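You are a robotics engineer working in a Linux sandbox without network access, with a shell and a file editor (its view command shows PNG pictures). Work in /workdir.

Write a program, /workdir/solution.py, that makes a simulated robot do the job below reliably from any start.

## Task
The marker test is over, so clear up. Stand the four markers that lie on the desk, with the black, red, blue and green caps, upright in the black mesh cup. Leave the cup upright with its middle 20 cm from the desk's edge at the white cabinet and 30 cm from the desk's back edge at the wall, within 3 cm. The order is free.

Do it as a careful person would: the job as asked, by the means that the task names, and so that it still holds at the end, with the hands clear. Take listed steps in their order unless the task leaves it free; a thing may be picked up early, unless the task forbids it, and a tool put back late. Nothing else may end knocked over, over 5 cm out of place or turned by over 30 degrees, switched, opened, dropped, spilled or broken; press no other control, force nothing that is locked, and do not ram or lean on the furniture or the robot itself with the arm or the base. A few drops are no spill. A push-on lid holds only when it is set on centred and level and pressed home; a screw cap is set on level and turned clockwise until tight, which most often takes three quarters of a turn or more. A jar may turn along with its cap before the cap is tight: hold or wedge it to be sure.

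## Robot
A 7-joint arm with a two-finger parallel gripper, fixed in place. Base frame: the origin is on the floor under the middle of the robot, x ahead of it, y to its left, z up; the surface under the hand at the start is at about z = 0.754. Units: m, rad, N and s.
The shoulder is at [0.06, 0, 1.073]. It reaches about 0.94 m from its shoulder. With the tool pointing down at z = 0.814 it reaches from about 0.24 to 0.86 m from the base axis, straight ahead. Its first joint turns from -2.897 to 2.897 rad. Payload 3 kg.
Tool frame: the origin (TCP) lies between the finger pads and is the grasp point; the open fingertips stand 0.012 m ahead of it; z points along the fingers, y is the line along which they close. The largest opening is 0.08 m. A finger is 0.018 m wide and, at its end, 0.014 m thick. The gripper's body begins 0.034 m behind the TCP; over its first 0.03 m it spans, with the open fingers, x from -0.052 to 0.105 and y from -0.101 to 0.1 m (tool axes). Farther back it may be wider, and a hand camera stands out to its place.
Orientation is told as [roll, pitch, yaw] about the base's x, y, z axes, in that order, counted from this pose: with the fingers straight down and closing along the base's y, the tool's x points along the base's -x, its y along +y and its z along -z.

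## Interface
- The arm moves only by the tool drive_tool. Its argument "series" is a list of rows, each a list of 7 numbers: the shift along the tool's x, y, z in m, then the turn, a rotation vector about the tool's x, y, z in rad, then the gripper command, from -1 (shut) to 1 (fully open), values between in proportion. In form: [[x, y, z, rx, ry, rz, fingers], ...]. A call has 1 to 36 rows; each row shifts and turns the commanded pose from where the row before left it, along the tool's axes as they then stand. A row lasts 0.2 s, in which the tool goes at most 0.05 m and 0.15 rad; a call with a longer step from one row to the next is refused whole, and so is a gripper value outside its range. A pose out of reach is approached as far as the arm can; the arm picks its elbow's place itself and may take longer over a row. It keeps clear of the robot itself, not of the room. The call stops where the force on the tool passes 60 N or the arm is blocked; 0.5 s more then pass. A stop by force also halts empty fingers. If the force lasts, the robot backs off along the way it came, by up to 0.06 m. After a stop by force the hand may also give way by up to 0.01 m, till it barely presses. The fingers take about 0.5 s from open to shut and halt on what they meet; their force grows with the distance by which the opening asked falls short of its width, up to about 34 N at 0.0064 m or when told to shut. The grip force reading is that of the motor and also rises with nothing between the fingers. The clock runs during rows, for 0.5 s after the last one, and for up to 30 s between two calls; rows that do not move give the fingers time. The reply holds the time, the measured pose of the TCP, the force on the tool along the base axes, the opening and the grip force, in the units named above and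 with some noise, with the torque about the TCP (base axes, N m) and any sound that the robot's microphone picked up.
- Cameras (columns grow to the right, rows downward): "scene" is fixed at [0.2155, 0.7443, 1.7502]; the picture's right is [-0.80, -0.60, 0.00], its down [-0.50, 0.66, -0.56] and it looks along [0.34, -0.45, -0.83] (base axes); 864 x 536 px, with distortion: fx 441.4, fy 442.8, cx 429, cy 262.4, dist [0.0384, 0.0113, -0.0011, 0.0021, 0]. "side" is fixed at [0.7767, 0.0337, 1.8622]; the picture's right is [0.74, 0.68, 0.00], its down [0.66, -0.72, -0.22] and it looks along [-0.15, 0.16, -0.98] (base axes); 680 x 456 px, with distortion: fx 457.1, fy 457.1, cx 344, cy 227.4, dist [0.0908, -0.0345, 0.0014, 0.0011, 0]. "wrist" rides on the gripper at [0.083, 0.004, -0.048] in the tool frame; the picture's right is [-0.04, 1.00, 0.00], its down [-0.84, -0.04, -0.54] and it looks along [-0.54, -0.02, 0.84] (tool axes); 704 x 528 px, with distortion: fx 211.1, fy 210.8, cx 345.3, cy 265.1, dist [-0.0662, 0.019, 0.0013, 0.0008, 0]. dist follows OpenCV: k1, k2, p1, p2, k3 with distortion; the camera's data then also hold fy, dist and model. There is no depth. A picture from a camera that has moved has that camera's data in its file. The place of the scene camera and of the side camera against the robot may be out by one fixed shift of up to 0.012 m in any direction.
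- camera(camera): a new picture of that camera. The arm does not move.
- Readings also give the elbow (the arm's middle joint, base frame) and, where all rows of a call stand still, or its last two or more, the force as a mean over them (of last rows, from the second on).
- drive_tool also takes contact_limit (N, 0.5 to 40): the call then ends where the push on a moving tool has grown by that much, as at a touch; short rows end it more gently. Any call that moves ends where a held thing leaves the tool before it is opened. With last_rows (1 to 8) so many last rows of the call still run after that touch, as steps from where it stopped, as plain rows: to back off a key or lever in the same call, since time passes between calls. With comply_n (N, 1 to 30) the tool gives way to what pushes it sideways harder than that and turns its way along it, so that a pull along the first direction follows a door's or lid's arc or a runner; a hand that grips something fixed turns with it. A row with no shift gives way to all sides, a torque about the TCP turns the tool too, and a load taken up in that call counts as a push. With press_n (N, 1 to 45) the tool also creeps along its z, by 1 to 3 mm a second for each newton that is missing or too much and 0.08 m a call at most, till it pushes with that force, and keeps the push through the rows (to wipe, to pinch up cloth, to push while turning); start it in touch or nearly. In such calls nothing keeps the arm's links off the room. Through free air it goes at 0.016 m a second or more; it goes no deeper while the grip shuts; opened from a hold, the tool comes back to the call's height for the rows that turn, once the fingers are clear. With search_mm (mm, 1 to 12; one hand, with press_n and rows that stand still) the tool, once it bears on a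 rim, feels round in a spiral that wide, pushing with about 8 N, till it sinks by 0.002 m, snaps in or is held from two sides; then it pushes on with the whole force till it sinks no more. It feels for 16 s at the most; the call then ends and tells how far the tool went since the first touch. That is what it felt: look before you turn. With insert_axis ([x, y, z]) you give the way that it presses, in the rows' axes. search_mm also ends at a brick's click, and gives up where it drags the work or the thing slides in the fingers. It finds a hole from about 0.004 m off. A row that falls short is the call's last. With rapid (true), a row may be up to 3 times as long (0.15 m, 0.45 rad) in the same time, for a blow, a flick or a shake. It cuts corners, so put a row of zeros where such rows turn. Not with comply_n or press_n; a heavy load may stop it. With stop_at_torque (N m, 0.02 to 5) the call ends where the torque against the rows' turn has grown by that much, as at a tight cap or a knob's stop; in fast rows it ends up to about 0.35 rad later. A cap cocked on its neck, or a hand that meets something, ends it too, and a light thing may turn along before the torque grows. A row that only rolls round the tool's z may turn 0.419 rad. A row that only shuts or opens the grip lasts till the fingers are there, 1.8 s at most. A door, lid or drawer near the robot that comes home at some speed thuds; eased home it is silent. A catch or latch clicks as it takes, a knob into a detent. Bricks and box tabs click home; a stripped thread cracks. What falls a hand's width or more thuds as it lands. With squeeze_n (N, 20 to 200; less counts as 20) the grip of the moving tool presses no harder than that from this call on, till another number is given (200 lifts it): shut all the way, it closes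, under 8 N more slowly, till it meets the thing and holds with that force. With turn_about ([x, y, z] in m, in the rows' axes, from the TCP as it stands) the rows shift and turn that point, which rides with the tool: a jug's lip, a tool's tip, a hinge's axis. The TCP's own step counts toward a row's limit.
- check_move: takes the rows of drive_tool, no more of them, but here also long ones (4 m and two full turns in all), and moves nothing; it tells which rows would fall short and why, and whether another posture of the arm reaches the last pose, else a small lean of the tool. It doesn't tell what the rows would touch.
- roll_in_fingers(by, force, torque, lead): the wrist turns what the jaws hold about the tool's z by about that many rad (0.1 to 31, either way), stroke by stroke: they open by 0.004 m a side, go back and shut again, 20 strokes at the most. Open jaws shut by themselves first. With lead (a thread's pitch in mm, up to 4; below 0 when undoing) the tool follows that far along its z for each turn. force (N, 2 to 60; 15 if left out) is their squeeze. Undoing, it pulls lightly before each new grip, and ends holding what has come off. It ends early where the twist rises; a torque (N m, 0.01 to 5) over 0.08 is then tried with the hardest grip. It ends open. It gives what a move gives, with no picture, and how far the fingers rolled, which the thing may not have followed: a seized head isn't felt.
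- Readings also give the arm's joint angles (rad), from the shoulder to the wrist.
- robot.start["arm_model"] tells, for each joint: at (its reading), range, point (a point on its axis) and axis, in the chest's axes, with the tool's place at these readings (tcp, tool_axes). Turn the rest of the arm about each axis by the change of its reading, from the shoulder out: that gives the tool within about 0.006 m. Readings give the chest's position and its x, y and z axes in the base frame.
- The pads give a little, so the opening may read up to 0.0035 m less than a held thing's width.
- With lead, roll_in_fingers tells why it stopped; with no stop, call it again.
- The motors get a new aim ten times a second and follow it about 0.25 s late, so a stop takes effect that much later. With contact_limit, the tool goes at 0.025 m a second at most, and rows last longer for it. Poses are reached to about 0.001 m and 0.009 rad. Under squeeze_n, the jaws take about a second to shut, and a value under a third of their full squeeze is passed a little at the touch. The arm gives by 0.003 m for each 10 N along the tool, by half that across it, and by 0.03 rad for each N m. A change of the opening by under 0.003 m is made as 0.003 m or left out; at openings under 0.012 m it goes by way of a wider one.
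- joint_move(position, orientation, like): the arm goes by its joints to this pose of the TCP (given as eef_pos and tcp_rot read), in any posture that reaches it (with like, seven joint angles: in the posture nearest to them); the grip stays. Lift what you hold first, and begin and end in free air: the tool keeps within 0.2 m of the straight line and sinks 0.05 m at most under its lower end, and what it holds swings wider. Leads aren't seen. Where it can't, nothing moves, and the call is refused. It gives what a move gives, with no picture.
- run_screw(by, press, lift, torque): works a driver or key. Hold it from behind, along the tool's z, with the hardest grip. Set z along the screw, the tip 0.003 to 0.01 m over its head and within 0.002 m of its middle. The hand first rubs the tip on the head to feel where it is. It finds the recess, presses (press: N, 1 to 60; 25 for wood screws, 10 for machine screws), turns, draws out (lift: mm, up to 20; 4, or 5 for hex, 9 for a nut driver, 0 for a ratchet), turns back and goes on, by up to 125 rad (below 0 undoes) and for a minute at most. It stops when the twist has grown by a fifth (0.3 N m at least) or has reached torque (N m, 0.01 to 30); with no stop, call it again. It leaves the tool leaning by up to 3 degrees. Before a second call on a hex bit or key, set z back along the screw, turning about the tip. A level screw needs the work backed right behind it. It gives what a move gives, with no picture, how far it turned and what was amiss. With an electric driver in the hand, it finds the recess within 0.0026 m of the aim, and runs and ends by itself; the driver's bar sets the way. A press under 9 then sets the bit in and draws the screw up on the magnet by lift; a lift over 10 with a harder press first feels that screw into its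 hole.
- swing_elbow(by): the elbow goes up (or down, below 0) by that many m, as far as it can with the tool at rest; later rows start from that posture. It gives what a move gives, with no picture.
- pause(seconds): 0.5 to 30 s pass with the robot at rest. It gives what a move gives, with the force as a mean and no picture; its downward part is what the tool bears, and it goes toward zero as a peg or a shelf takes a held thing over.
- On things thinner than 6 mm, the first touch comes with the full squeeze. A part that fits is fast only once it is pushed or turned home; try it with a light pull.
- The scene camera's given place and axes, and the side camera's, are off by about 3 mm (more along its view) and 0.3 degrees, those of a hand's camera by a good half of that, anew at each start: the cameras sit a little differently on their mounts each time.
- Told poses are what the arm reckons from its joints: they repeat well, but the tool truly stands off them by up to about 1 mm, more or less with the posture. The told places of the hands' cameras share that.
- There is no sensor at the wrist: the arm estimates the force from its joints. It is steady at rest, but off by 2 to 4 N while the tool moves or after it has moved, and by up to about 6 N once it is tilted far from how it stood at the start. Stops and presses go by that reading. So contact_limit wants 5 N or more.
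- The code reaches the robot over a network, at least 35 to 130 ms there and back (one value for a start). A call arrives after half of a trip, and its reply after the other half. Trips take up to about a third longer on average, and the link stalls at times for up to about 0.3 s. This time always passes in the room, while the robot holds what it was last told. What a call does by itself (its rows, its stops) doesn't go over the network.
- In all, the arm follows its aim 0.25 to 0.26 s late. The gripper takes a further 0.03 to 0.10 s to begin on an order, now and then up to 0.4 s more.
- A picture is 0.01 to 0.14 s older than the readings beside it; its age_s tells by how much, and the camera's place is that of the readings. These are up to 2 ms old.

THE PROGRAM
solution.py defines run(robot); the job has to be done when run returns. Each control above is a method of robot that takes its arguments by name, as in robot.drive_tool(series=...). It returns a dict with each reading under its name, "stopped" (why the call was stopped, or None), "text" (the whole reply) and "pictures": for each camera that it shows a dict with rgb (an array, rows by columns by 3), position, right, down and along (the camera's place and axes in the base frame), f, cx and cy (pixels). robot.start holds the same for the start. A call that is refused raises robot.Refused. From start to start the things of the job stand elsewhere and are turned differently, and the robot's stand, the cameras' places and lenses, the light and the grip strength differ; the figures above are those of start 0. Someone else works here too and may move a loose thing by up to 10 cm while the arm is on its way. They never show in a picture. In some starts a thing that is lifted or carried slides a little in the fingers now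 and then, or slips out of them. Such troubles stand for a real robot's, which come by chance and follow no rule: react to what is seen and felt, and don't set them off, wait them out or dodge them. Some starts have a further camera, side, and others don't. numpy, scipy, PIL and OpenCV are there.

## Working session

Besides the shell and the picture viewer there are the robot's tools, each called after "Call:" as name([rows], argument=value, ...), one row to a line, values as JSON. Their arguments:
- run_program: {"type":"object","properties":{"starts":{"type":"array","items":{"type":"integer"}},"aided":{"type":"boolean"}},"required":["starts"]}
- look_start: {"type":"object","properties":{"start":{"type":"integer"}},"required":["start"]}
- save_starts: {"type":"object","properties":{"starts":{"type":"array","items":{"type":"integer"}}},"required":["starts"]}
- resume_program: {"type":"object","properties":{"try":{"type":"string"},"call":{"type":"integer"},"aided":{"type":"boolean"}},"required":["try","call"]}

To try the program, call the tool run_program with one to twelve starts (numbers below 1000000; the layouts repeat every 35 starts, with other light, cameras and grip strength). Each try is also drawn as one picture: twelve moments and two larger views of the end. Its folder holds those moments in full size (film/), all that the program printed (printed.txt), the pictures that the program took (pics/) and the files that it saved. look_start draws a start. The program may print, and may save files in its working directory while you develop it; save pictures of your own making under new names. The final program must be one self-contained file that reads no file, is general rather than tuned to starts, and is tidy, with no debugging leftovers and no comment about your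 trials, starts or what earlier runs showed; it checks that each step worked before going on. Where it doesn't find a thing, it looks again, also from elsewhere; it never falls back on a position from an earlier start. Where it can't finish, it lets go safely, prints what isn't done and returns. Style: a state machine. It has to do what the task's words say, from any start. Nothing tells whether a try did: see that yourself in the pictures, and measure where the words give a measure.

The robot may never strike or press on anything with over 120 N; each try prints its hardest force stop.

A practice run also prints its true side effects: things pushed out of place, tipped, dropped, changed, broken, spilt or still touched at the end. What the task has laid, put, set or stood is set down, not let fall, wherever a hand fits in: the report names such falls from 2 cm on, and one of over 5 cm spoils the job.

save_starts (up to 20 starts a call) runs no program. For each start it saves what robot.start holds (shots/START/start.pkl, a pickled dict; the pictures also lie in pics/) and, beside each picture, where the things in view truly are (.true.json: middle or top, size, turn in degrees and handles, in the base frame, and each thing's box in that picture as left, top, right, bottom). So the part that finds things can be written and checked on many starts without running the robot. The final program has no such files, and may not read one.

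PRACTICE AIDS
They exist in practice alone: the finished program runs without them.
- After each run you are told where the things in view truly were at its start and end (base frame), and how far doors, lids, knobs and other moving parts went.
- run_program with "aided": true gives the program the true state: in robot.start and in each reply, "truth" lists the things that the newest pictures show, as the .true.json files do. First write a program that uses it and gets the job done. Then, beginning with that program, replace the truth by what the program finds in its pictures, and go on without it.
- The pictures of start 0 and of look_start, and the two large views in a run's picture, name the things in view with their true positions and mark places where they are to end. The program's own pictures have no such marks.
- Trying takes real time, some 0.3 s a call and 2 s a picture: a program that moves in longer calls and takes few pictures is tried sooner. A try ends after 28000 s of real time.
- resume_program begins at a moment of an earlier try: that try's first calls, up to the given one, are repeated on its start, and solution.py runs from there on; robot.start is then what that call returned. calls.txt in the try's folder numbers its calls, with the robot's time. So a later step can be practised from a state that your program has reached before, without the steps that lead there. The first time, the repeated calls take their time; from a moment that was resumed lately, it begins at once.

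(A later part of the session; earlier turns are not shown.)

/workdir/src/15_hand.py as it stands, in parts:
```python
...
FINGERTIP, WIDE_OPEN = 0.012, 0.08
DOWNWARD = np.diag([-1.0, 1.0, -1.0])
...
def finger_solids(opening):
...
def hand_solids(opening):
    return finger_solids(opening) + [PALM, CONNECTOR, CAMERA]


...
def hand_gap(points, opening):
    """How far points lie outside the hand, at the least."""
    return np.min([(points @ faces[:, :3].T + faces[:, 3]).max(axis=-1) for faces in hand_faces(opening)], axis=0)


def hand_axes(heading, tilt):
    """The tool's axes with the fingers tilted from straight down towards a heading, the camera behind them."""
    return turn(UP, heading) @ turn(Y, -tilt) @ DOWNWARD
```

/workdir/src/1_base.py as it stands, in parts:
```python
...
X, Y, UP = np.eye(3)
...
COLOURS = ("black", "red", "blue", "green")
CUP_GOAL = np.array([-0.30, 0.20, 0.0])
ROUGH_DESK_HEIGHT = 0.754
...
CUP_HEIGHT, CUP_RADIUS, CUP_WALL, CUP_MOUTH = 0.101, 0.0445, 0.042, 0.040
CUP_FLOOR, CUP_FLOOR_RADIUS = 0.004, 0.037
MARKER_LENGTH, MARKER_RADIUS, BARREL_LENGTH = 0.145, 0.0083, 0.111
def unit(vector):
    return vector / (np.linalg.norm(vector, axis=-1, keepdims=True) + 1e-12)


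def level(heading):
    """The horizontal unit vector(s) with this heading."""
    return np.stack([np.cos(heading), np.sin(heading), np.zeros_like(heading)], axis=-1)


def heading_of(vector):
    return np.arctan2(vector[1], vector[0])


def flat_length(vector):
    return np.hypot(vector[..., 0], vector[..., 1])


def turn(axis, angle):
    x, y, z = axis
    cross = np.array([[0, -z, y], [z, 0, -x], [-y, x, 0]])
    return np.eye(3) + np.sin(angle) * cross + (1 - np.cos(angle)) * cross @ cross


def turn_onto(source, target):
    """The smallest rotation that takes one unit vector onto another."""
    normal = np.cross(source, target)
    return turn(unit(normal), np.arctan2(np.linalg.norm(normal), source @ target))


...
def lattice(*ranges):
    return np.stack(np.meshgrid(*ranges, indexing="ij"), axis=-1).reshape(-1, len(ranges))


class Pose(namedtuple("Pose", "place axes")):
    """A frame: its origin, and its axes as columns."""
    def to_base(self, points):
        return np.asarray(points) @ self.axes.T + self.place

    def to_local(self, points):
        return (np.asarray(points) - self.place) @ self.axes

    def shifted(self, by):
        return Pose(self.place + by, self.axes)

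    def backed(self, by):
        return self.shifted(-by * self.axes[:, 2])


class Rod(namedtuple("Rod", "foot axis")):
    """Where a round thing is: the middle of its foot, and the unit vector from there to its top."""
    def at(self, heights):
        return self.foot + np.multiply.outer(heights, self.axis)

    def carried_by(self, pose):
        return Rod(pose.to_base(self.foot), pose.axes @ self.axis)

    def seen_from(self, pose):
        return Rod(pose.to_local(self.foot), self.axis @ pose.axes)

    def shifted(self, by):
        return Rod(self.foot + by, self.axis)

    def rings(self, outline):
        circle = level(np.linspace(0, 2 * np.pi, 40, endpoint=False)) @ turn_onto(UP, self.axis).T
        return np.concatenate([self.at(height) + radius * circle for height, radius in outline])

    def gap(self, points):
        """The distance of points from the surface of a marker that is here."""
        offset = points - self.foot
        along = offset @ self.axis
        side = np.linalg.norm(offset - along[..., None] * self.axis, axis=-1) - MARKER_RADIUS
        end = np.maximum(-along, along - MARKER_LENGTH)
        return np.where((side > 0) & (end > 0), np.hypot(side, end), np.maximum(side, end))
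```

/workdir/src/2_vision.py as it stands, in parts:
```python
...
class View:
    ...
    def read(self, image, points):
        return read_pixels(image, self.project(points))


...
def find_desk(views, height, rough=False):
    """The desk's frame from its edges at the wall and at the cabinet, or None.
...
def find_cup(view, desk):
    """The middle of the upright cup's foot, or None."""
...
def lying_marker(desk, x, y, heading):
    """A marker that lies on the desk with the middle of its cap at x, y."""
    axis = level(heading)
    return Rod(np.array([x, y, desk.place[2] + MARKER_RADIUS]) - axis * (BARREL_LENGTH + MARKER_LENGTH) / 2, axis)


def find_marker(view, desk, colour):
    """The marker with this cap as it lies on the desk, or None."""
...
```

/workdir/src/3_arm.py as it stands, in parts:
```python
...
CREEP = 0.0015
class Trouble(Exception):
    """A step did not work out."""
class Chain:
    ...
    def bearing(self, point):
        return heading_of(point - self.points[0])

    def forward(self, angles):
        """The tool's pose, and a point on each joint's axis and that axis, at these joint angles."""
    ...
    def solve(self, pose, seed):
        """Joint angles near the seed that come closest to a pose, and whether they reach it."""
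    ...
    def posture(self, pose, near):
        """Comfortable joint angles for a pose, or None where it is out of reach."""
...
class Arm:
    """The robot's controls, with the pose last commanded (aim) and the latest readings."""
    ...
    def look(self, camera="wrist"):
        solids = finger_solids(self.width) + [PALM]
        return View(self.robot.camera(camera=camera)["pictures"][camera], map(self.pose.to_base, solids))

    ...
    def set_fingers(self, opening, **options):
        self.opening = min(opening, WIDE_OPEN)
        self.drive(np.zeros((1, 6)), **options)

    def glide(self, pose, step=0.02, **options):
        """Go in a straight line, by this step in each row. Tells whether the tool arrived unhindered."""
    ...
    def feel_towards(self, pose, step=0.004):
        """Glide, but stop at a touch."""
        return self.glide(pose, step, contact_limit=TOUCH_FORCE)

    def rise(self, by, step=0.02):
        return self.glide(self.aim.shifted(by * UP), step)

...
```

```bash
cd /workdir && cat > src/4_room.py <<'E'


# ---------------------------------------------------------------------------------------------
# Planning
# ---------------------------------------------------------------------------------------------

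CABINET_GAP, CABINET_HEIGHT = 0.08, 0.12
CUP_OPENING, MARKER_OPENING, RELEASE_OPENING = 0.03, 0.038, 0.023
CAP_GRIP, GRIP_TILT = 0.125, 0.26
CUP_APPROACH, MARKER_APPROACH = 0.05, 0.045

# For standing a marker in the cup, the hand comes from the side: at this angle from the line
# between shoulder and cup. SLOTS are the markers' spots, along and across that heading.
SIDEWAYS = -1.15
SLOTS = ((0.012, 0.021, 0), (0.012, -0.021, 0), (-0.013, 0.021, 0), (-0.013, -0.021, 0))


class Room:
    """What is known of the desk and the things on it, and the grasps that fit among them."""

    def __init__(self, chain):
        self.chain = chain
        self.desk = None
        self.cup = None
        self.lying = {}
        self.inside = {}

    @property
    def goal(self):
        return self.desk.to_base(CUP_GOAL)

    def furniture_gap(self, points):
        if self.desk is None:
            return points[:, 2] - ROUGH_DESK_HEIGHT - CABINET_HEIGHT
        x, y, z = self.desk.to_local(points).T
        return np.min([z, -x, np.maximum(y + CABINET_GAP, z - CABINET_HEIGHT)], axis=0)

    def balls(self, with_cup=True):
        """The cup's wall and the markers in it as balls: their centres and radii."""
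        balls = [np.empty((0, 4))]
        for marker in self.inside.values():
            centres = marker.at(np.linspace(0.005, MARKER_LENGTH - 0.005, 24))
            balls.append(np.c_[centres, np.full(len(centres), MARKER_RADIUS)])
        if with_cup and self.cup is not None:
            centres = Rod(self.cup, UP).rings(np.linspace((0.01, 0.04), (CUP_HEIGHT - 0.002, CUP_WALL), 4))
            balls.append(np.c_[centres, np.full(len(centres), CUP_RADIUS - CUP_WALL)])
        balls = np.concatenate(balls)
        return balls[:, :3], balls[:, 3]

    def hand_clearance(self, tool, opening, with_cup=True):
        centres, radii = self.balls(with_cup)
        return min(self.furniture_gap(tool.to_base(np.concatenate(hand_solids(opening)))).min(),
                   (hand_gap(tool.to_local(centres), opening) - radii).min(initial=1))

    def clearance(self, angles, opening, held):
        """The least distance of the arm, the hand and a held marker from everything known."""
        tool, joints, _ = self.chain.forward(angles)
        links = np.array([joints[3], (joints[3] + joints[5]) / 2, joints[5], joints[6]])
        gaps = [self.hand_clearance(tool, opening), (self.furniture_gap(links) - [0.1, 0.11, 0.12, 0.06]).min()]
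        if held is not None:
            marker, (centres, radii) = held.carried_by(tool), self.balls()
            gaps.append(self.furniture_gap(marker.at(np.array([0, MARKER_LENGTH]))).min() - MARKER_RADIUS)
            gaps.append((marker.gap(centres) - radii).min(initial=1))
        return min(gaps)

    def in_reach(self, first, *further):
        """Whether the arm gets to a pose, and from there to the further ones in the same posture."""
        angles = self.chain.posture(first, self.chain.rest)
        return angles is not None and all(self.chain.solve(pose, angles)[1] for pose in further)

    def cup_grasp(self):
        """A pose with one finger on each side of the cup's wall, as upright as reach and room allow."""
        grasps = []
        for swerve, tilt, side in product(np.arange(-1.5, 1.6, 0.25), (0, 0.2, 0.4, 0.55, 0.7), (1, -1)):
            axes = hand_axes(self.chain.bearing(self.cup) + swerve, tilt)
            depth = min(0.013, 0.034 * np.cos(tilt) - 0.02 * np.sin(tilt) - 0.006)
            pose = Pose(self.cup + side * CUP_WALL * axes[:, 1] + (CUP_HEIGHT - depth) * UP, axes)
            room = min(0.025, self.hand_clearance(pose, CUP_OPENING, with_cup=False))
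            grasps.append((tilt + 0.8 * abs(swerve) - 0.02 * side - 80 * room, pose))
        for _, pose in sorted(grasps, key=lambda grasp: grasp[0]):
            if self.in_reach(pose.backed(CUP_APPROACH), pose, pose.shifted(self.goal - self.cup)):
                return pose
        raise Trouble("the cup is out of reach")

    def marker_grasp(self, marker, grip=CAP_GRIP, swerve=0.0, tilt=GRIP_TILT):
        """The pose that takes a lying marker this far from its foot, or None where it doesn't fit."""
        axes = hand_axes(heading_of(-marker.axis) + swerve, tilt)
        height = (-np.concatenate(finger_solids(0)) @ axes[2]).max() + 0.001
        pose = Pose(marker.at(grip), axes).backed((height - MARKER_RADIUS) / np.cos(tilt))
        fits = (self.hand_clearance(pose.shifted(0.008 * UP), MARKER_OPENING) > 0.008
                and self.in_reach(pose.shifted(MARKER_APPROACH * UP), pose))
        return pose if fits else None

    def any_marker_grasp(self, marker):
        """Some grasp that will do for laying an awkwardly placed marker elsewhere."""
        choices = product((0.07, 0.125, 0.02), (0, 0.3, -0.3, 0.6, -0.6), (0, np.pi), (0, -0.3, -0.6, -0.8))
        for grip, swerve, flip, tilt in sorted(choices, key=lambda choice: 2 * abs(choice[1]) - choice[3]):
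            pose = self.marker_grasp(marker, grip, swerve + flip, tilt)
            if pose is not None:
                return pose
        raise Trouble("a marker lies where the hand cannot take it")

    def resting_pose(self, grasp, held):
        """Where to lay a held marker so that it can be taken by its cap."""
        marker = held.carried_by(grasp)
        spots = self.desk.to_base(lattice(np.arange(-0.6, -0.42, 0.04), np.arange(0.3, 0.65, 0.04), [0]))
        for spot, swerve in product(spots[np.argsort(flat_length(spots - grasp.place))], (0, 0.6, -0.6)):
            laid = lying_marker(self.desk, *spot[:2], self.chain.bearing(spot) + np.pi + swerve)
            line = laid.at(np.linspace(0, MARKER_LENGTH, 15))
            if (flat_length(line - self.goal).min() < 0.1 or flat_length(spot) > 0.75
                    or any(other.gap(line).min() < 0.045 for other in self.lying.values())):
                continue
            axes = turn(UP, heading_of(laid.axis) - heading_of(marker.axis)) @ grasp.axes
            pose = Pose(laid.foot - axes @ held.foot, axes)
            if (self.marker_grasp(laid) is not None and self.in_reach(pose.shifted(MARKER_APPROACH * UP), pose)
                    and self.hand_clearance(pose.shifted(0.008 * UP), MARKER_OPENING) > 0.008):
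                return pose
        raise Trouble("there is no free place to lay the marker down")

    def standing_pose(self, held, foot, swerve=SIDEWAYS):
        """The tool's pose that holds a marker upright with its foot here."""
        axes = turn_onto(held.axis, UP)
        axes = turn(UP, self.chain.bearing(self.cup) + swerve - heading_of(axes[:, 2])) @ axes
        return Pose(foot - axes @ held.foot, axes)

    def place_in_cup(self, held, blocked):
        """The tool's pose that stands the held marker on a spot of the cup's floor with a free way down."""
        steps = np.arange(-0.027, 0.028, 0.003)
        frame = turn(UP, self.chain.bearing(self.cup) + SIDEWAYS)
        offsets = np.vstack([SLOTS, lattice(steps, steps, [0])])
        offsets = offsets[flat_length(offsets) < 0.0285]
        feet = self.cup + offsets @ frame.T + CUP_FLOOR * UP
        centres, radii = self.balls()
        shaft = (flat_length(feet[:, None] - centres) - radii - MARKER_RADIUS).min(axis=1)
        liking = -0.05 * flat_length(offsets - SLOTS[len(self.inside)])
        for spot in blocked:
            liking -= 0.01 * (flat_length(feet - spot) < 0.01)
        choices = []
        for swerve in SIDEWAYS + np.array([0, 0.25, -0.25, 0.5, -0.5, 1.9, 2.15, 2.4]):
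            if not self.in_reach(self.standing_pose(held, self.cup + 0.17 * UP, swerve),
                                 self.standing_pose(held, self.cup, swerve)):
                continue
            tool = self.standing_pose(held, np.zeros(3), swerve)
            high = centres[:, 2] > self.cup[2] + 0.06
            hand = np.min([(hand_gap(tool.to_local(centres[high] - feet[:, None] - lift * UP), RELEASE_OPENING)
                            - radii[high]).min(axis=1) for lift in (0, 0.015, 0.03)], axis=0)
            scores = np.minimum(np.minimum(shaft, hand), 0.004) + liking - 0.001 * abs(swerve - SIDEWAYS)
            choices.append((scores.max(), tool.shifted(feet[np.argmax(scores)])))
        if not choices:
            raise Trouble("the cup cannot be reached from the side")
        return max(choices, key=lambda choice: choice[0])[1]
E
cat > src/25_more.py <<'E'


def find_held(view, tool, colour, expected):
    return expected


def find_inside(views, cup, colour, expected):
    return expected
E
cat > src/5_job.py <<'E'


# ---------------------------------------------------------------------------------------------
# The job
# ---------------------------------------------------------------------------------------------

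# Places of the tool, in the desk's frame, from which its camera overlooks the desk.
LOOKOUTS = ((-0.36, 0.28, 0.33), (-0.52, 0.42, 0.33), (-0.52, 0.16, 0.33), (-0.36, 0.55, 0.33))
CUP_SQUEEZE, MARKER_SQUEEZE = 35, 22
CUP_LIFT = 0.03
MOST_VISITS, MOST_TROUBLES = 10, 12


class Job:
    """The state machine. Each state does one step, checks it and returns the next state."""

    def __init__(self, robot):
        self.robot = robot
        self.arm = Arm(robot)
        self.room = Room(self.arm.chain)
        self.fixed_cameras = [name for name in robot.start["pictures"] if name != "wrist"]
        self.survey_views = []
        self.desk_measured = False
        self.cup_in_hand = False
        self.colour = None
        self.grasp = None
        self.held = None
        self.blocked = []

    def run(self):
        state, visits, troubles = self.survey, Counter(), 0
        while state is not None:
            visits[state, self.colour] += 1
            if visits[state, self.colour] > MOST_VISITS or troubles > MOST_TROUBLES:
                state = self.give_up
            try:
                state = state()
            except (Trouble, self.robot.Refused) as trouble:
                print(f"{state.__name__}: {trouble}")
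                troubles += 1
                state = None if state == self.give_up else self.recover

    # States

    def survey(self):
        """Find the desk's edges at the wall and at the cabinet."""
        views = [self.arm.look(camera) for camera in self.fixed_cameras]
        self.room.desk = find_desk(views, ROUGH_DESK_HEIGHT, rough=True)
        for heading in (0, 0.8, -0.8, -1.6, 1.6):
            if self.room.desk is None:
                self.travel(Pose(0.45 * level(heading) + (ROUGH_DESK_HEIGHT + 0.4) * UP, hand_axes(heading, 0)))
                views.append(self.arm.look())
                self.room.desk = find_desk(views, ROUGH_DESK_HEIGHT, rough=True)
        if self.room.desk is not None:
            self.survey_views = []
            for lookout in LOOKOUTS:
                self.survey_views.append(self.overlook(lookout))
                desk = find_desk(self.survey_views, ROUGH_DESK_HEIGHT)
                if desk is not None:
                    self.room.desk = desk
                    return self.measure_desk
        raise Trouble("the desk's edges were not found")

    def measure_desk(self):
        """Feel the desk's height on bare wood, and work its edges out again for that height."""
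        arm, room, view = self.arm, self.room, self.survey_views[-1]
        room.cup = find_cup(view, room.desk)
        spots = room.desk.to_base(lattice(np.arange(-0.55, -0.25, 0.02), np.arange(0.08, 0.45, 0.02), [0]))
        patch = lattice(np.linspace(-0.03, 0.03, 13), np.linspace(-0.03, 0.03, 13), [0])
        spots = spots[view.read(view.wood * view.visible, spots[:, None] + patch).mean(axis=1) > 0.95]
        poses = (Pose(spot + (FINGERTIP + 0.035) * UP, hand_axes(arm.chain.bearing(spot), 0))
                 for spot in spots[np.argsort(flat_length(spots - room.desk.to_base((-0.4, 0.28, 0))))])
        above = next((pose for pose in poses if room.hand_clearance(pose, WIDE_OPEN) > 0.03), None)
        if above is None:
            raise Trouble("there is no bare spot to feel the desk on")
        self.travel(above)
        arm.set_fingers(0.015)
        touches = []
        while len(touches) < 2 or abs(touches[-1] - touches[-2]) > 0.001:
            if len(touches) > 6 or arm.pose.place[2] < above.place[2] - 0.08:
                raise Trouble("the desk's top was not felt")
            if not arm.feel_towards(arm.aim.shifted(-0.05 * UP), CREEP):
                touches.append(arm.pose.place[2] - FINGERTIP)
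                arm.rise(0.005)
        arm.rise(0.05)
        room.desk = find_desk(self.survey_views, touches[-1]) or room.desk.shifted(
            (touches[-1] - room.desk.place[2]) * UP)
        self.desk_measured = True
        return self.take_stock

    def take_stock(self):
        """Look for the cup and for every marker that is not in it."""
        room = self.room
        cup, room.lying = None, {}
        for view in self.views_of_desk():
            if cup is None:
                cup = find_cup(view, room.desk)
            for colour in self.unseen_colours():
                marker = find_marker(view, room.desk, colour)
                if marker is not None:
                    room.lying[colour] = marker
            if cup is not None and not self.unseen_colours():
                break
        if cup is None:
            raise Trouble("no upright cup was found")
        self.note_cup(cup)
        return self.choose

    def choose(self):
        """Decide what to do next: clear the cup's place, move the cup there, or fill it."""
        room = self.room
        if self.cup_is_placed():
            colours = list(room.lying)
        else:
            colours = [colour for colour, marker in room.lying.items() if marker.gap(room.goal) < CUP_RADIUS + 0.01]
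            if not colours:
                return self.take_cup
        if not colours:
            return self.take_stock if self.unseen_colours() else self.final_check
        self.colour = min(colours, key=lambda colour: (room.marker_grasp(room.lying[colour]) is None,
                                                       room.lying[colour].gap(self.waiting_spot())))
        return self.take_marker

    def take_cup(self):
        """Close in on the cup, looking at it on the way, and grip its wall."""
        arm, room = self.arm, self.room
        arm.set_fingers(WIDE_OPEN)
        for distance, leeway in ((0.12, 0.04), (CUP_APPROACH, 0.01)):
            self.travel(room.cup_grasp().backed(distance))
            cup = find_cup(arm.look(), room.desk)
            if cup is None:
                return self.take_stock
            if self.note_cup(cup) > leeway:
                return self.take_cup
        self.grasp = room.cup_grasp()
        arm.set_fingers(CUP_OPENING)
        self.travel(self.grasp.backed(CUP_APPROACH))
        if not self.approach(self.grasp):
            raise Trouble("the fingers met something on their way to the cup")
        arm.set_fingers(0, squeeze_n=CUP_SQUEEZE)
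        self.cup_in_hand = 0.0006 < arm.width < 0.009
        if not self.cup_in_hand:
            raise Trouble("the fingers missed the cup's wall")
        return self.carry_cup

    def carry_cup(self):
        """Carry the cup low over the desk, set it down and see where it stands."""
        arm, room = self.arm, self.room
        if arm.rise(CUP_LIFT, 0.01):
            arm.glide(self.grasp.shifted(room.goal - room.cup + CUP_LIFT * UP))
        self.note_cup(room.cup + (arm.pose.place - self.grasp.place) * [1, 1, 0])
        self.set_cup_down()
        arm.set_fingers(WIDE_OPEN)
        cup = find_cup(arm.look(), room.desk)
        if cup is None:
            return self.take_stock
        self.note_cup(cup)
        return self.inspect_cup if room.inside else self.choose

    def take_marker(self):
        """Close in on the chosen marker, looking at it on the way, grip it and lift it."""
        arm, room = self.arm, self.room
        arm.set_fingers(MARKER_OPENING)
        sightings = [room.lying[self.colour]]
        for height, leeway in ((0.13, 0.04), (MARKER_APPROACH, 0.006)):
            marker = sightings[-1]
            by_cap = room.marker_grasp(marker)
            self.grasp = by_cap or room.any_marker_grasp(marker)
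            self.travel(self.grasp.shifted(height * UP))
            sightings.append(find_marker(arm.look(), room.desk, self.colour))
            if sightings[-1] is None:
                return self.take_stock
            room.lying[self.colour] = sightings[-1]
            shift = (sightings[-1].at(CAP_GRIP) - marker.at(CAP_GRIP)) @ turn(UP, heading_of(marker.axis))
            if np.hypot(shift[0] / 2, shift[1]) > leeway or sightings[-1].axis @ marker.axis < 0.98:
                return self.take_marker
        if not self.approach(self.grasp):
            raise Trouble(f"the fingers met something on their way to the {self.colour} marker")
        arm.set_fingers(0, squeeze_n=MARKER_SQUEEZE)
        if not self.holds_marker():
            raise Trouble(f"the fingers missed the {self.colour} marker")
        seen = marker.seen_from(self.grasp)
        grip = -seen.foot @ seen.axis
        axis = unit(seen.axis * [1, 0, 1])
        self.held = Rod(seen.at(grip) * [1, 0, 1] - grip * axis, axis)
        self.blocked = []
        del room.lying[self.colour]
        arm.rise(MARKER_APPROACH, 0.01)
        self.check_hold()
        return self.bring_marker if by_cap and self.cup_is_placed() else self.lay_marker_down

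    def bring_marker(self):
        """Hold the marker upright beside the cup; see how it sits in the fingers and where the cup is."""
        arm, room = self.arm, self.room
        self.travel(room.standing_pose(self.held, self.waiting_spot() + 0.06 * UP))
        self.check_hold()
        view = arm.look()
        self.held = find_held(view, arm.pose, self.colour, self.held)
        return self.stand_marker

    def stand_marker(self):
        """Lower the marker onto a free spot of the cup's floor and let go of it there."""
        arm, room = self.arm, self.room
        pose = room.place_in_cup(self.held, self.blocked)
        self.travel(pose.shifted(0.165 * UP))
        self.check_hold()
        arm.look()
        if not self.approach(pose.shifted(0.012 * UP)):
            self.blocked.append(self.held.carried_by(pose).foot)
            arm.glide(pose.shifted(0.165 * UP))
            return self.bring_marker
        arm.look()
        arm.feel_towards(pose.shifted(-0.012 * UP), 0.001)
        arm.rise(0.0007)
        room.inside[self.colour] = self.held.carried_by(pose)
        arm.set_fingers(arm.width + 0.0032)
        arm.set_fingers(RELEASE_OPENING)
        self.held = None
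        arm.rise(0.04, 0.005)
        arm.rise(0.05)
        return self.inspect_cup

    def lay_marker_down(self):
        """Lay the held marker on a free and handy part of the desk."""
        arm, room = self.arm, self.room
        pose = room.resting_pose(self.grasp, self.held)
        self.travel(pose.shifted(MARKER_APPROACH * UP))
        self.check_hold()
        self.approach(pose)
        room.lying[self.colour] = self.held.carried_by(pose)
        arm.set_fingers(MARKER_OPENING)
        self.held = None
        arm.rise(MARKER_APPROACH, 0.01)
        return self.take_stock

    def inspect_cup(self):
        """See where the cup is, which markers are in it, and how they stand."""
        arm, room = self.arm, self.room
        arm.set_fingers(WIDE_OPEN)
        views = []
        for swerve, back, height in ((0, 0.0, 0.22), (0.35, 0.14, 0.16), (-0.45, 0.14, 0.16)):
            heading = arm.chain.bearing(room.cup) + SIDEWAYS + swerve
            self.travel(Pose(room.cup - back * level(heading) + height * UP,
                             hand_axes(heading + np.pi, GRIP_TILT - np.pi / 2)))
            views.append(arm.look())
        return self.choose

    def final_check(self):
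        """Take the hand away and look at the finished desk."""
        self.overlook(LOOKOUTS[1])
        print("Done: the four markers stand in the cup, and the cup is in its place.")

    def recover(self):
        """Get the hand free after a step that failed."""
        if self.held is not None and self.holds_marker():
            return self.lay_marker_down
        self.free_hand()
        return self.take_stock if self.desk_measured else self.survey

    def give_up(self):
        """Say what is not done, and let go safely."""
        undone = [f"the {colour} marker is not in the cup" for colour in COLOURS if colour not in self.room.inside]
        if not (self.desk_measured and self.cup_is_placed()):
            undone.append("the cup is not in its place")
        print("Not done: " + ("; ".join(undone) or "the result could not be confirmed") + ".")
        if self.held is not None and self.holds_marker():
            for _ in range(4):
                if not self.arm.feel_towards(self.arm.aim.shifted(-0.1 * UP), 0.003):
                    break
        self.free_hand()

    # Helpers

    def travel(self, pose):
        opening = self.arm.opening if self.held is None else RELEASE_OPENING
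        self.arm.travel(pose, lambda angles: self.room.clearance(angles, opening, self.held))

    def approach(self, pose):
        """Feel towards a pose, once more if something stopped the tool. Tells whether it got there."""
        def arrived():
            return np.linalg.norm(self.arm.pose.place - pose.place) < 0.0025

        if self.arm.feel_towards(pose) or arrived():
            return True
        self.arm.glide(self.arm.aim.shifted(0.004 * unit(self.arm.aim.place - pose.place)))
        return self.arm.feel_towards(pose, 0.002) or arrived()

    def overlook(self, lookout):
        desk = self.room.desk
        place = desk.to_base(lookout)
        place[:2] *= min(1, 0.72 / flat_length(place))
        self.travel(Pose(place, hand_axes(heading_of(desk.axes[:, 0]), -0.2)))
        if self.arm.opening != WIDE_OPEN:
            self.arm.set_fingers(WIDE_OPEN)
        return self.arm.look()

    def views_of_desk(self):
        for lookout in LOOKOUTS:
            yield self.overlook(lookout)
        for camera in self.fixed_cameras:
            yield self.arm.look(camera)

    def unseen_colours(self):
        return [colour for colour in COLOURS if colour not in self.room.lying and colour not in self.room.inside]

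    def note_cup(self, cup):
        """Record the cup's place; its markers go with it. Returns how far it is from the former one."""
        room = self.room
        shift = np.zeros(3) if room.cup is None else cup - room.cup
        room.cup, room.inside = cup, {colour: marker.shifted(shift) for colour, marker in room.inside.items()}
        return flat_length(shift)

    def cup_is_placed(self):
        room = self.room
        return room.cup is not None and flat_length(room.cup - room.goal) < (0.02 if room.inside else 0.012)

    def waiting_spot(self):
        return self.room.goal - 0.15 * level(self.arm.chain.bearing(self.room.goal) + SIDEWAYS)

    def holds_marker(self):
        return 0.011 < self.arm.width < 0.021

    def check_hold(self):
        if not self.holds_marker():
            raise Trouble(f"the {self.colour} marker slipped out of the fingers")

    def set_cup_down(self):
        arm = self.arm
        rest = arm.aim.shifted((self.grasp.place[2] - arm.aim.place[2] - 0.003) * UP)
        for _ in range(2):
            arm.feel_towards(rest, CREEP)
            arm.rise(0.001)
        arm.set_fingers(CUP_OPENING)
        self.cup_in_hand = False
        arm.glide(arm.aim.backed(0.11))

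    def free_hand(self):
        arm = self.arm
        if self.cup_in_hand:
            self.set_cup_down()
            return
        self.held = None
        arm.set_fingers(max(arm.opening, RELEASE_OPENING, round(arm.width + 0.004, 3)))
        if arm.pose.place[2] < ROUGH_DESK_HEIGHT + 0.2:
            arm.rise(0.07, 0.01)


def run(robot):
    Job(robot).run()
E
cat > src/dev.py <<'E'


import json as _json, time as _time, traceback as _tb
_LOG=open('log.txt','w'); _META=[]; _S={'state':None,'job':None,'T':{}}
np.set_printoptions(precision=4,suppress=True,linewidth=220)
def _log(*a): print(*a,file=_LOG,flush=True)
def _rod(r): return None if r is None else [r.foot.tolist(),r.axis.tolist()]
class _Robot:
    def __init__(s,r): s.r=r; s.start=r.start; s.Refused=r.Refused; s.n=0
    def __getattr__(s,name):
        def call(**k):
            try: r=getattr(s.r,name)(**k)
            except s.Refused as e:
                _log('   REFUSED',name,e,k if name!='drive_tool' else ''); raise
            s.n+=1; j=_S['job']
            if name=='camera':
                a=j.arm
                _META.append(dict(tag=f"{_S['state']}:{j.colour}",n=s.n,cam=k['camera'],truth=r.get('truth',[]),pos=a.pose.place.tolist(),rot=Rotation.from_matrix(a.pose.axes@DOWNWARD.T).as_euler('xyz').tolist(),width=a.width,held=_rod(j.held),cup=None if j.room.cup is None else j.room.cup.tolist(),inside={c:_rod(m) for c,m in j.room.inside.items()},desk=None if j.room.desk is None else [j.room.desk.place.tolist(),j.room.desk.axes.tolist()]))
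                _json.dump(_META,open('meta.json','w'))
                ch=[]
                for t in r.get('truth',[]):
                    if 'centre' in t and t['name']!='marker cap':
                        v=(t['centre'],t.get('tilt'))
                        if _S['T'].get(t['name'])!=v: ch.append((t['name'][:5],*v))
                        _S['T'][t['name']]=v
                _log(f'  {s.n} PIC',k['camera'],ch)
            else:
                _log(f'  {s.n}',name[:5],r['time_s'],r['eef_pos'],'F',r['force'],'w',r['width'],r['grasp_force'],'q',np.round(r['joint angles'],2).tolist(),{a:b for a,b in k.items() if a in('contact_limit','squeeze_n')} or '',(r['stopped'] or '')[:110])
            return r
        return call
def _wrap(name):
    f=getattr(Job,name)
    def g(self):
        _S['state']=name; _log('STATE',name,self.colour,'cup',self.room.cup,'cpu',round(_time.process_time(),1))
        try: return f(self)
        except Trouble as e: _log('TROUBLE',e); raise
    g.__name__=name; setattr(Job,name,g)
_names=list(Job.__dict__)
for _n in _names[_names.index('survey'):_names.index('give_up')+1]: _wrap(_n)
def _wrapf(name):
    f=globals()[name]
    def g(*a,**k):
        r=f(*a,**k); _log('    ',name,[x for x in a if isinstance(x,str)],*((r.place,heading_of(r.axes[:,0])) if isinstance(r,Pose) else r if isinstance(r,tuple) else [r])); return r
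    globals()[name]=g
for _n in [n for n in list(globals()) if n.startswith('find_')]: _wrapf(_n)
def run(robot):
    _S['job']=j=Job(_Robot(robot))
    if '_hook' in globals(): _hook(j)
    try: j.run()
    except Exception: _log(_tb.format_exc()); raise
    _log('END goal',j.room.goal,'cup',j.room.cup)
E
cat > build.sh <<'E'
#!/bin/bash
cd /workdir; cat src/1_base.py src/15_hand.py src/2_vision.py src/25_more.py src/3_arm.py src/4_room.py src/5_job.py > lib.py
cat lib.py "$@" > solution.py
E
chmod +x build.sh; ./build.sh src/dev.py; python3 -c "import lib"
```

```text
(no output)
```

Call:
run_program(starts=[1,4,29], aided=true)

```text
start 1: the program ran to its end; ended at 251 s after 166 calls; force stops 0; side effects: none; picture: runs/006_start1/film.png
truly, at the start (base frame, m): mesh pen cup middle [0.786, -0.026, 0.792], turned -44.0 degrees; wooden desk top [0.679, 0.333, 0.742], turned -88.0 degrees; black-capped marker middle [0.459, 0.376, 0.749], turned -88.0 degrees; red-capped marker middle [0.557, 0.46, 0.749], turned -88.0 degrees; blue-capped marker middle [0.426, 0.175, 0.749], turned -88.0 degrees; green-capped marker middle [0.492, 0.277, 0.749], turned -88.0 degrees; marker cap middle [0.366, 0.173, 0.75], turned -88.0 degrees; marker cap middle [0.433, 0.276, 0.75], turned -88.0 degrees; marker cap middle [0.4, 0.374, 0.75], turned -88.0 degrees
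truly, at the end (base frame, m): mesh pen cup middle [0.671, 0.115, 0.792], turned -43.0 degrees; wooden desk top [0.679, 0.333, 0.742], turned -88.0 degrees; black-capped marker middle [0.682, 0.138, 0.814], turned 42.0 degrees; red-capped marker middle [0.647, 0.114, 0.814], turned 42.0 degrees; blue-capped marker middle [0.661, 0.094, 0.814], turned 43.0 degrees; green-capped marker middle [0.695, 0.118, 0.814], turned 35.0 degrees; marker cap middle [0.646, 0.115, 0.873], turned 42.0 degrees; marker cap middle [0.681, 0.139, 0.873], turned 42.0 degrees; marker cap middle [0.661, 0.094, 0.873], turned 43.0 degrees; marker cap middle [0.695, 0.119, 0.873], turned 35.0 degrees
Done: the four markers stand in the cup, and the cup is in its place.

start 4: the program ran to its end; ended at 254 s after 163 calls; force stops 0; side effects: none; picture: runs/006_start4/film.png
truly, at the start (base frame, m): mesh pen cup middle [0.64, 0.038, 0.801], turned 168.0 degrees; wooden desk top [0.751, 0.269, 0.751], turned -94.0 degrees; black-capped marker middle [0.537, 0.334, 0.759], turned -94.0 degrees; red-capped marker middle [0.642, 0.407, 0.759], turned -94.0 degrees; blue-capped marker middle [0.483, 0.137, 0.759], turned -94.0 degrees; green-capped marker middle [0.56, 0.232, 0.759], turned -94.0 degrees; marker cap middle [0.424, 0.141, 0.76], turned -94.0 degrees; marker cap middle [0.501, 0.236, 0.76], turned -94.0 degrees; marker cap middle [0.477, 0.338, 0.76], turned -94.0 degrees; folded paper middle [0.855, 0.11, 0.752], its own corners [[0.795, 0.15, 0.751], [0.79, 0.079, 0.753], [0.914, 0.068, 0.753], [0.918, 0.144, 0.751]], 39% lying open
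truly, at the end (base frame, m): mesh pen cup middle [0.72, 0.051, 0.801], turned 165.0 degrees; wooden desk top [0.751, 0.269, 0.751], turned -94.0 degrees; black-capped marker middle [0.73, 0.071, 0.824], turned 19.0 degrees; red-capped marker middle [0.693, 0.051, 0.824], turned 29.0 degrees; blue-capped marker middle [0.704, 0.029, 0.824], turned 29.0 degrees; green-capped marker middle [0.741, 0.048, 0.824], turned 29.0 degrees; marker cap middle [0.693, 0.051, 0.883], turned 29.0 degrees; marker cap middle [0.73, 0.071, 0.883], turned 19.0 degrees; marker cap middle [0.704, 0.03, 0.883], turned 29.0 degrees; marker cap middle [0.741, 0.049, 0.883], turned 29.0 degrees
Done: the four markers stand in the cup, and the cup is in its place.

start 29: the program ran to its end; ended at 281 s after 185 calls; force stops 0; side effects: none; picture: runs/006_start29/film.png
truly, at the start (base frame, m): mesh pen cup middle [0.947, 0.153, 0.791], turned 86.0 degrees; wooden desk top [0.704, 0.326, 0.741], turned -86.0 degrees; black-capped marker middle [0.482, 0.36, 0.749], turned -86.0 degrees; red-capped marker middle [0.576, 0.447, 0.749], turned -86.0 degrees; blue-capped marker middle [0.456, 0.158, 0.749], turned -86.0 degrees; green-capped marker middle [0.519, 0.262, 0.749], turned -86.0 degrees; marker cap middle [0.397, 0.154, 0.75], turned -86.0 degrees
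truly, at the end (base frame, m): mesh pen cup middle [0.702, 0.11, 0.791], turned 89.0 degrees; wooden desk top [0.704, 0.326, 0.741], turned -86.0 degrees; black-capped marker middle [0.715, 0.131, 0.814], turned 34.0 degrees; red-capped marker middle [0.679, 0.108, 0.814], turned 34.0 degrees; blue-capped marker middle [0.693, 0.089, 0.814], turned 34.0 degrees; green-capped marker middle [0.728, 0.111, 0.814], turned 34.0 degrees; marker cap middle [0.679, 0.109, 0.873], turned 34.0 degrees; marker cap middle [0.714, 0.132, 0.873], turned 34.0 degrees; marker cap middle [0.693, 0.089, 0.873], turned 34.0 degrees; marker cap middle [0.728, 0.112, 0.873], turned 34.0 degrees
Done: the four markers stand in the cup, and the cup is in its place.
```

View /workdir/runs/006_start29/film.png

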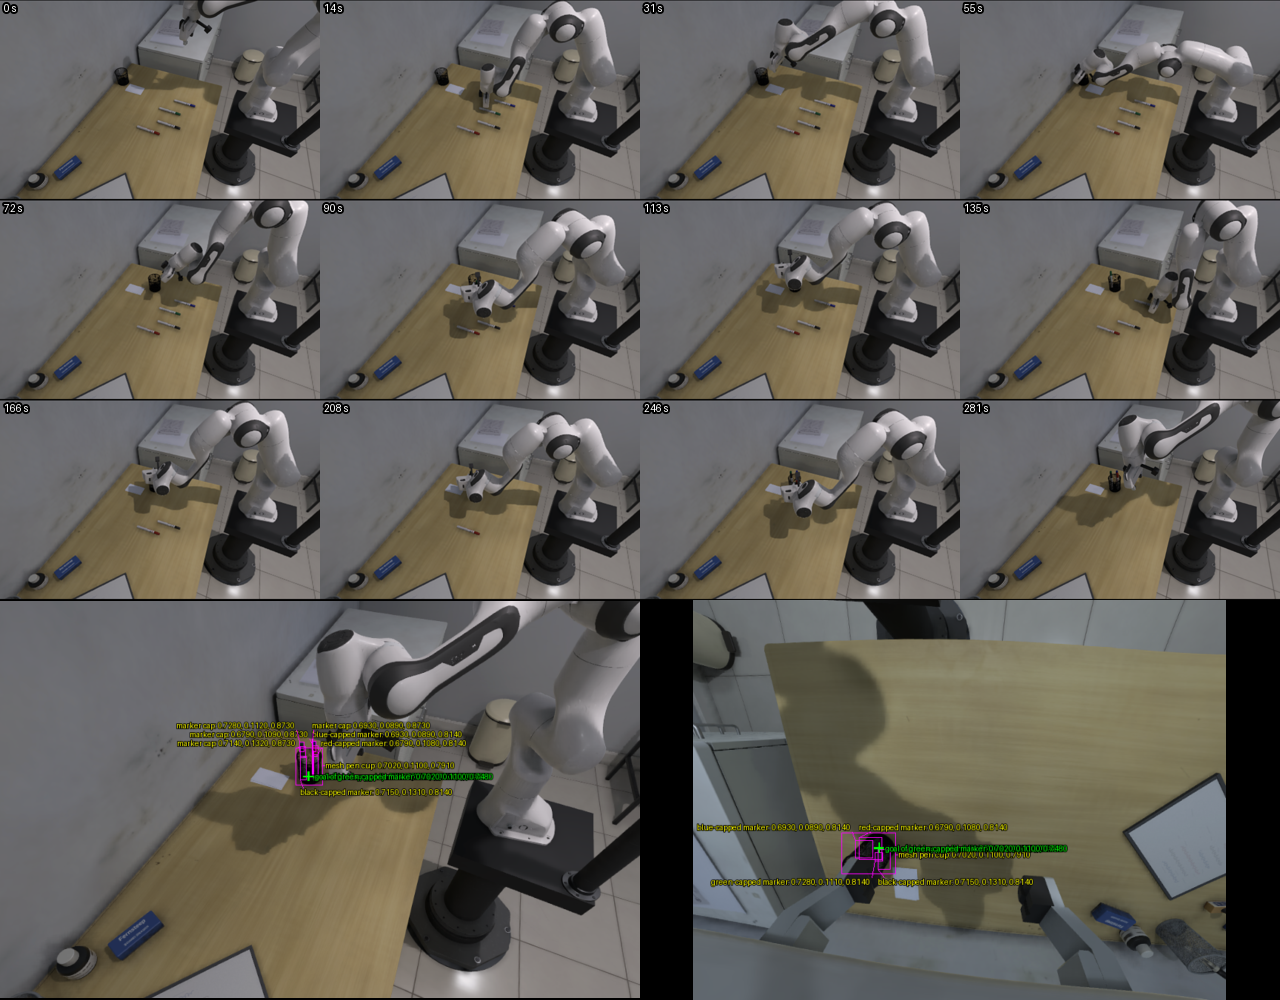

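```bash
cd /workdir; grep -v "^  [0-9]* \(joint\|drive\)" runs/006_start29/log.txt | cut -c1-170 | head -48; grep -A17 "STATE stand_marker" runs/006_start4/log.txt | cut -c1-150 | head -17
```

```text
STATE survey None cup None cpu 0.4
  1 PIC scene [('mesh ', [0.947, 0.153, 0.791], 0), ('black', [0.482, 0.36, 0.749], 90), ('red-c', [0.576, 0.447, 0.749], 90), ('blue-', [0.456, 0.158, 0.749], 90), ('gre
  2 PIC side []
     find_desk [] [ 1.0087 -0.0728  0.754 ] 0.07176709548457955
  4 PIC wrist [('folde', [0.829, 0.183, 0.742], None)]
     find_desk [] [ 0.9986 -0.0642  0.754 ] 0.07009198242194964
STATE measure_desk None cup None cpu 1.0
     find_cup [] [0.9315 0.1543 0.754 ]
     find_desk [] [ 1.014  -0.073   0.7401] 0.0699276701678073
STATE take_stock None cup [0.9315 0.1543 0.754 ] cpu 1.2
  16 PIC wrist []
     find_cup [] [0.9437 0.1528 0.7401]
     find_marker ['black'] [0.5534 0.3631 0.7484] [-0.9974 -0.0721  0.    ]
     find_marker ['red'] [0.6457 0.4502 0.7484] [-0.9972 -0.0743  0.    ]
     find_marker ['blue'] [0.527  0.162  0.7484] [-0.9975 -0.0702  0.    ]
     find_marker ['green'] [0.5898 0.2664 0.7484] [-0.9976 -0.0694  0.    ]
STATE choose None cup [0.9437 0.1528 0.7401] cpu 1.7
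STATE take_cup None cup [0.9437 0.1528 0.7401] cpu 1.7
  20 PIC wrist []
     find_cup [] [0.9469 0.153  0.7401]
  22 PIC wrist []
     find_cup [] None
STATE take_stock None cup [0.9469 0.153  0.7401] cpu 2.4
  25 PIC wrist []
     find_cup [] [0.9433 0.1525 0.7401]
     find_marker ['black'] [0.5535 0.3634 0.7484] [-0.9972 -0.0753  0.    ]
     find_marker ['red'] [0.6455 0.4496 0.7484] [-0.9976 -0.069   0.    ]
     find_marker ['blue'] [0.5266 0.1614 0.7484] [-0.9978 -0.0659  0.    ]
     find_marker ['green'] [0.5897 0.2662 0.7484] [-0.9975 -0.0711  0.    ]
STATE choose None cup [0.9433 0.1525 0.7401] cpu 2.9
STATE take_cup None cup [0.9433 0.1525 0.7401] cpu 2.9
  29 PIC wrist []
     find_cup [] [0.947  0.1527 0.7401]
  31 PIC wrist []
     find_cup [] None
STATE take_stock None cup [0.947  0.1527 0.7401] cpu 3.6
  34 PIC wrist []
     find_cup [] [0.9429 0.1525 0.7401]
     find_marker ['black'] [0.5529 0.363  0.7484] [-0.9975 -0.0706  0.    ]
     find_marker ['red'] [0.6454 0.4496 0.7484] [-0.9977 -0.068   0.    ]
     find_marker ['blue'] [0.5264 0.162  0.7484] [-0.9975 -0.0711  0.    ]
     find_marker ['green'] [0.5894 0.2662 0.7484] [-0.9977 -0.0679  0.    ]
STATE choose None cup [0.9429 0.1525 0.7401] cpu 4.1
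STATE take_cup None cup [0.9429 0.1525 0.7401] cpu 4.1
  38 PIC wrist []
     find_cup [] [0.9472 0.1527 0.7401]
  40 PIC wrist []
     find_cup [] [0.9469 0.1531 0.7401]
STATE stand_marker green cup [0.7178 0.0503 0.7509] cpu 2.7
  46 joint 67.5 [0.6471, 0.1848, 0.9777] F [0.4, 3.2, -3.2] w 0.0149 20.1 q [0.79, 0.5, -0.2, 1.89, -1.24, 1.4, -0.78]  
  47 joint 69.5 [0.7382, 0.0577, 1.0867] F [1.7, 3.1, -2.9] w 0.0149 19.4 q [0.53, 0.38, -0.22, 1.8, -1.38, 1.24, -1.01]  
  48 joint 71.2 [0.7381, 0.0557, 1.0467] F [-0.6, 3.4, -2.9] w 0.0149 19.8 q [0.52, 0.44, -0.22, 1.82, -1.4, 1.22, -0.94]  
  49 PIC wrist [('green', [0.741, 0.048, 0.986], 0)]
  50 drive 79.2 [0.7387, 0.0555, 0.8939] F [1.1, 3.2, -3.7] w 0.0149 19.9 q [0.51, 0.72, -0.21, 1.76, -1.43, 1.17, -0.71] {'contact_limit': 6} 
  51 PIC wrist [('green', [0.742, 0.048, 0.833], 0)]
  52 drive 83.0 [0.7389, 0.0554, 0.8847] F [0.6, 1.9, -3.2] w 0.0149 19.7 q [0.51, 0.74, -0.21, 1.75, -1.43, 1.17, -0.7] {'contact_limit': 6} stopped 
  53 drive 83.8 [0.739, 0.0554, 0.8847] F [0.6, 1.7, -3.8] w 0.0149 19.8 q [0.51, 0.74, -0.21, 1.75, -1.43, 1.17, -0.7]  
  54 drive 85.1 [0.7388, 0.0554, 0.8855] F [0.6, 1.7, -3.9] w 0.0178 0.2 q [0.51, 0.74, -0.21, 1.75, -1.43, 1.17, -0.7]  
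  55 drive 86.0 [0.7388, 0.0554, 0.8855] F [0.7, 1.7, -3.9] w 0.0228 0.0 q [0.51, 0.74, -0.21, 1.75, -1.43, 1.17, -0.7]  
  56 drive 88.4 [0.7386, 0.0552, 0.9249] F [0.2, 2.7, -3.4] w 0.0228 0.1 q [0.51, 0.66, -0.21, 1.78, -1.42, 1.18, -0.76]  
  57 drive 89.6 [0.739, 0.0554, 0.9753] F [1.3, 2.7, -2.4] w 0.0228 0.0 q [0.52, 0.56, -0.21, 1.8, -1.41, 1.19, -0.83]  
STATE inspect_cup green cup [0.7178 0.0503 0.7509] cpu 3.3
  58 drive 90.8 [0.7391, 0.0554, 0.9752] F [1.2, 2.8, -2.4] w 0.08 0.1 q [0.52, 0.56, -0.21, 1.8, -1.41, 1.19, -0.83]  
  59 joint 91.9 [0.7177, 0.0498, 0.9717] F [2.0, 2.9, -3.8] w 0.08 0.0 q [0.53, 0.51, -0.22, 1.89, -1.43, 1.2, -0.79]  
  60 PIC wrist [('green', [0.741, 0.048, 0.824], 0)]
```

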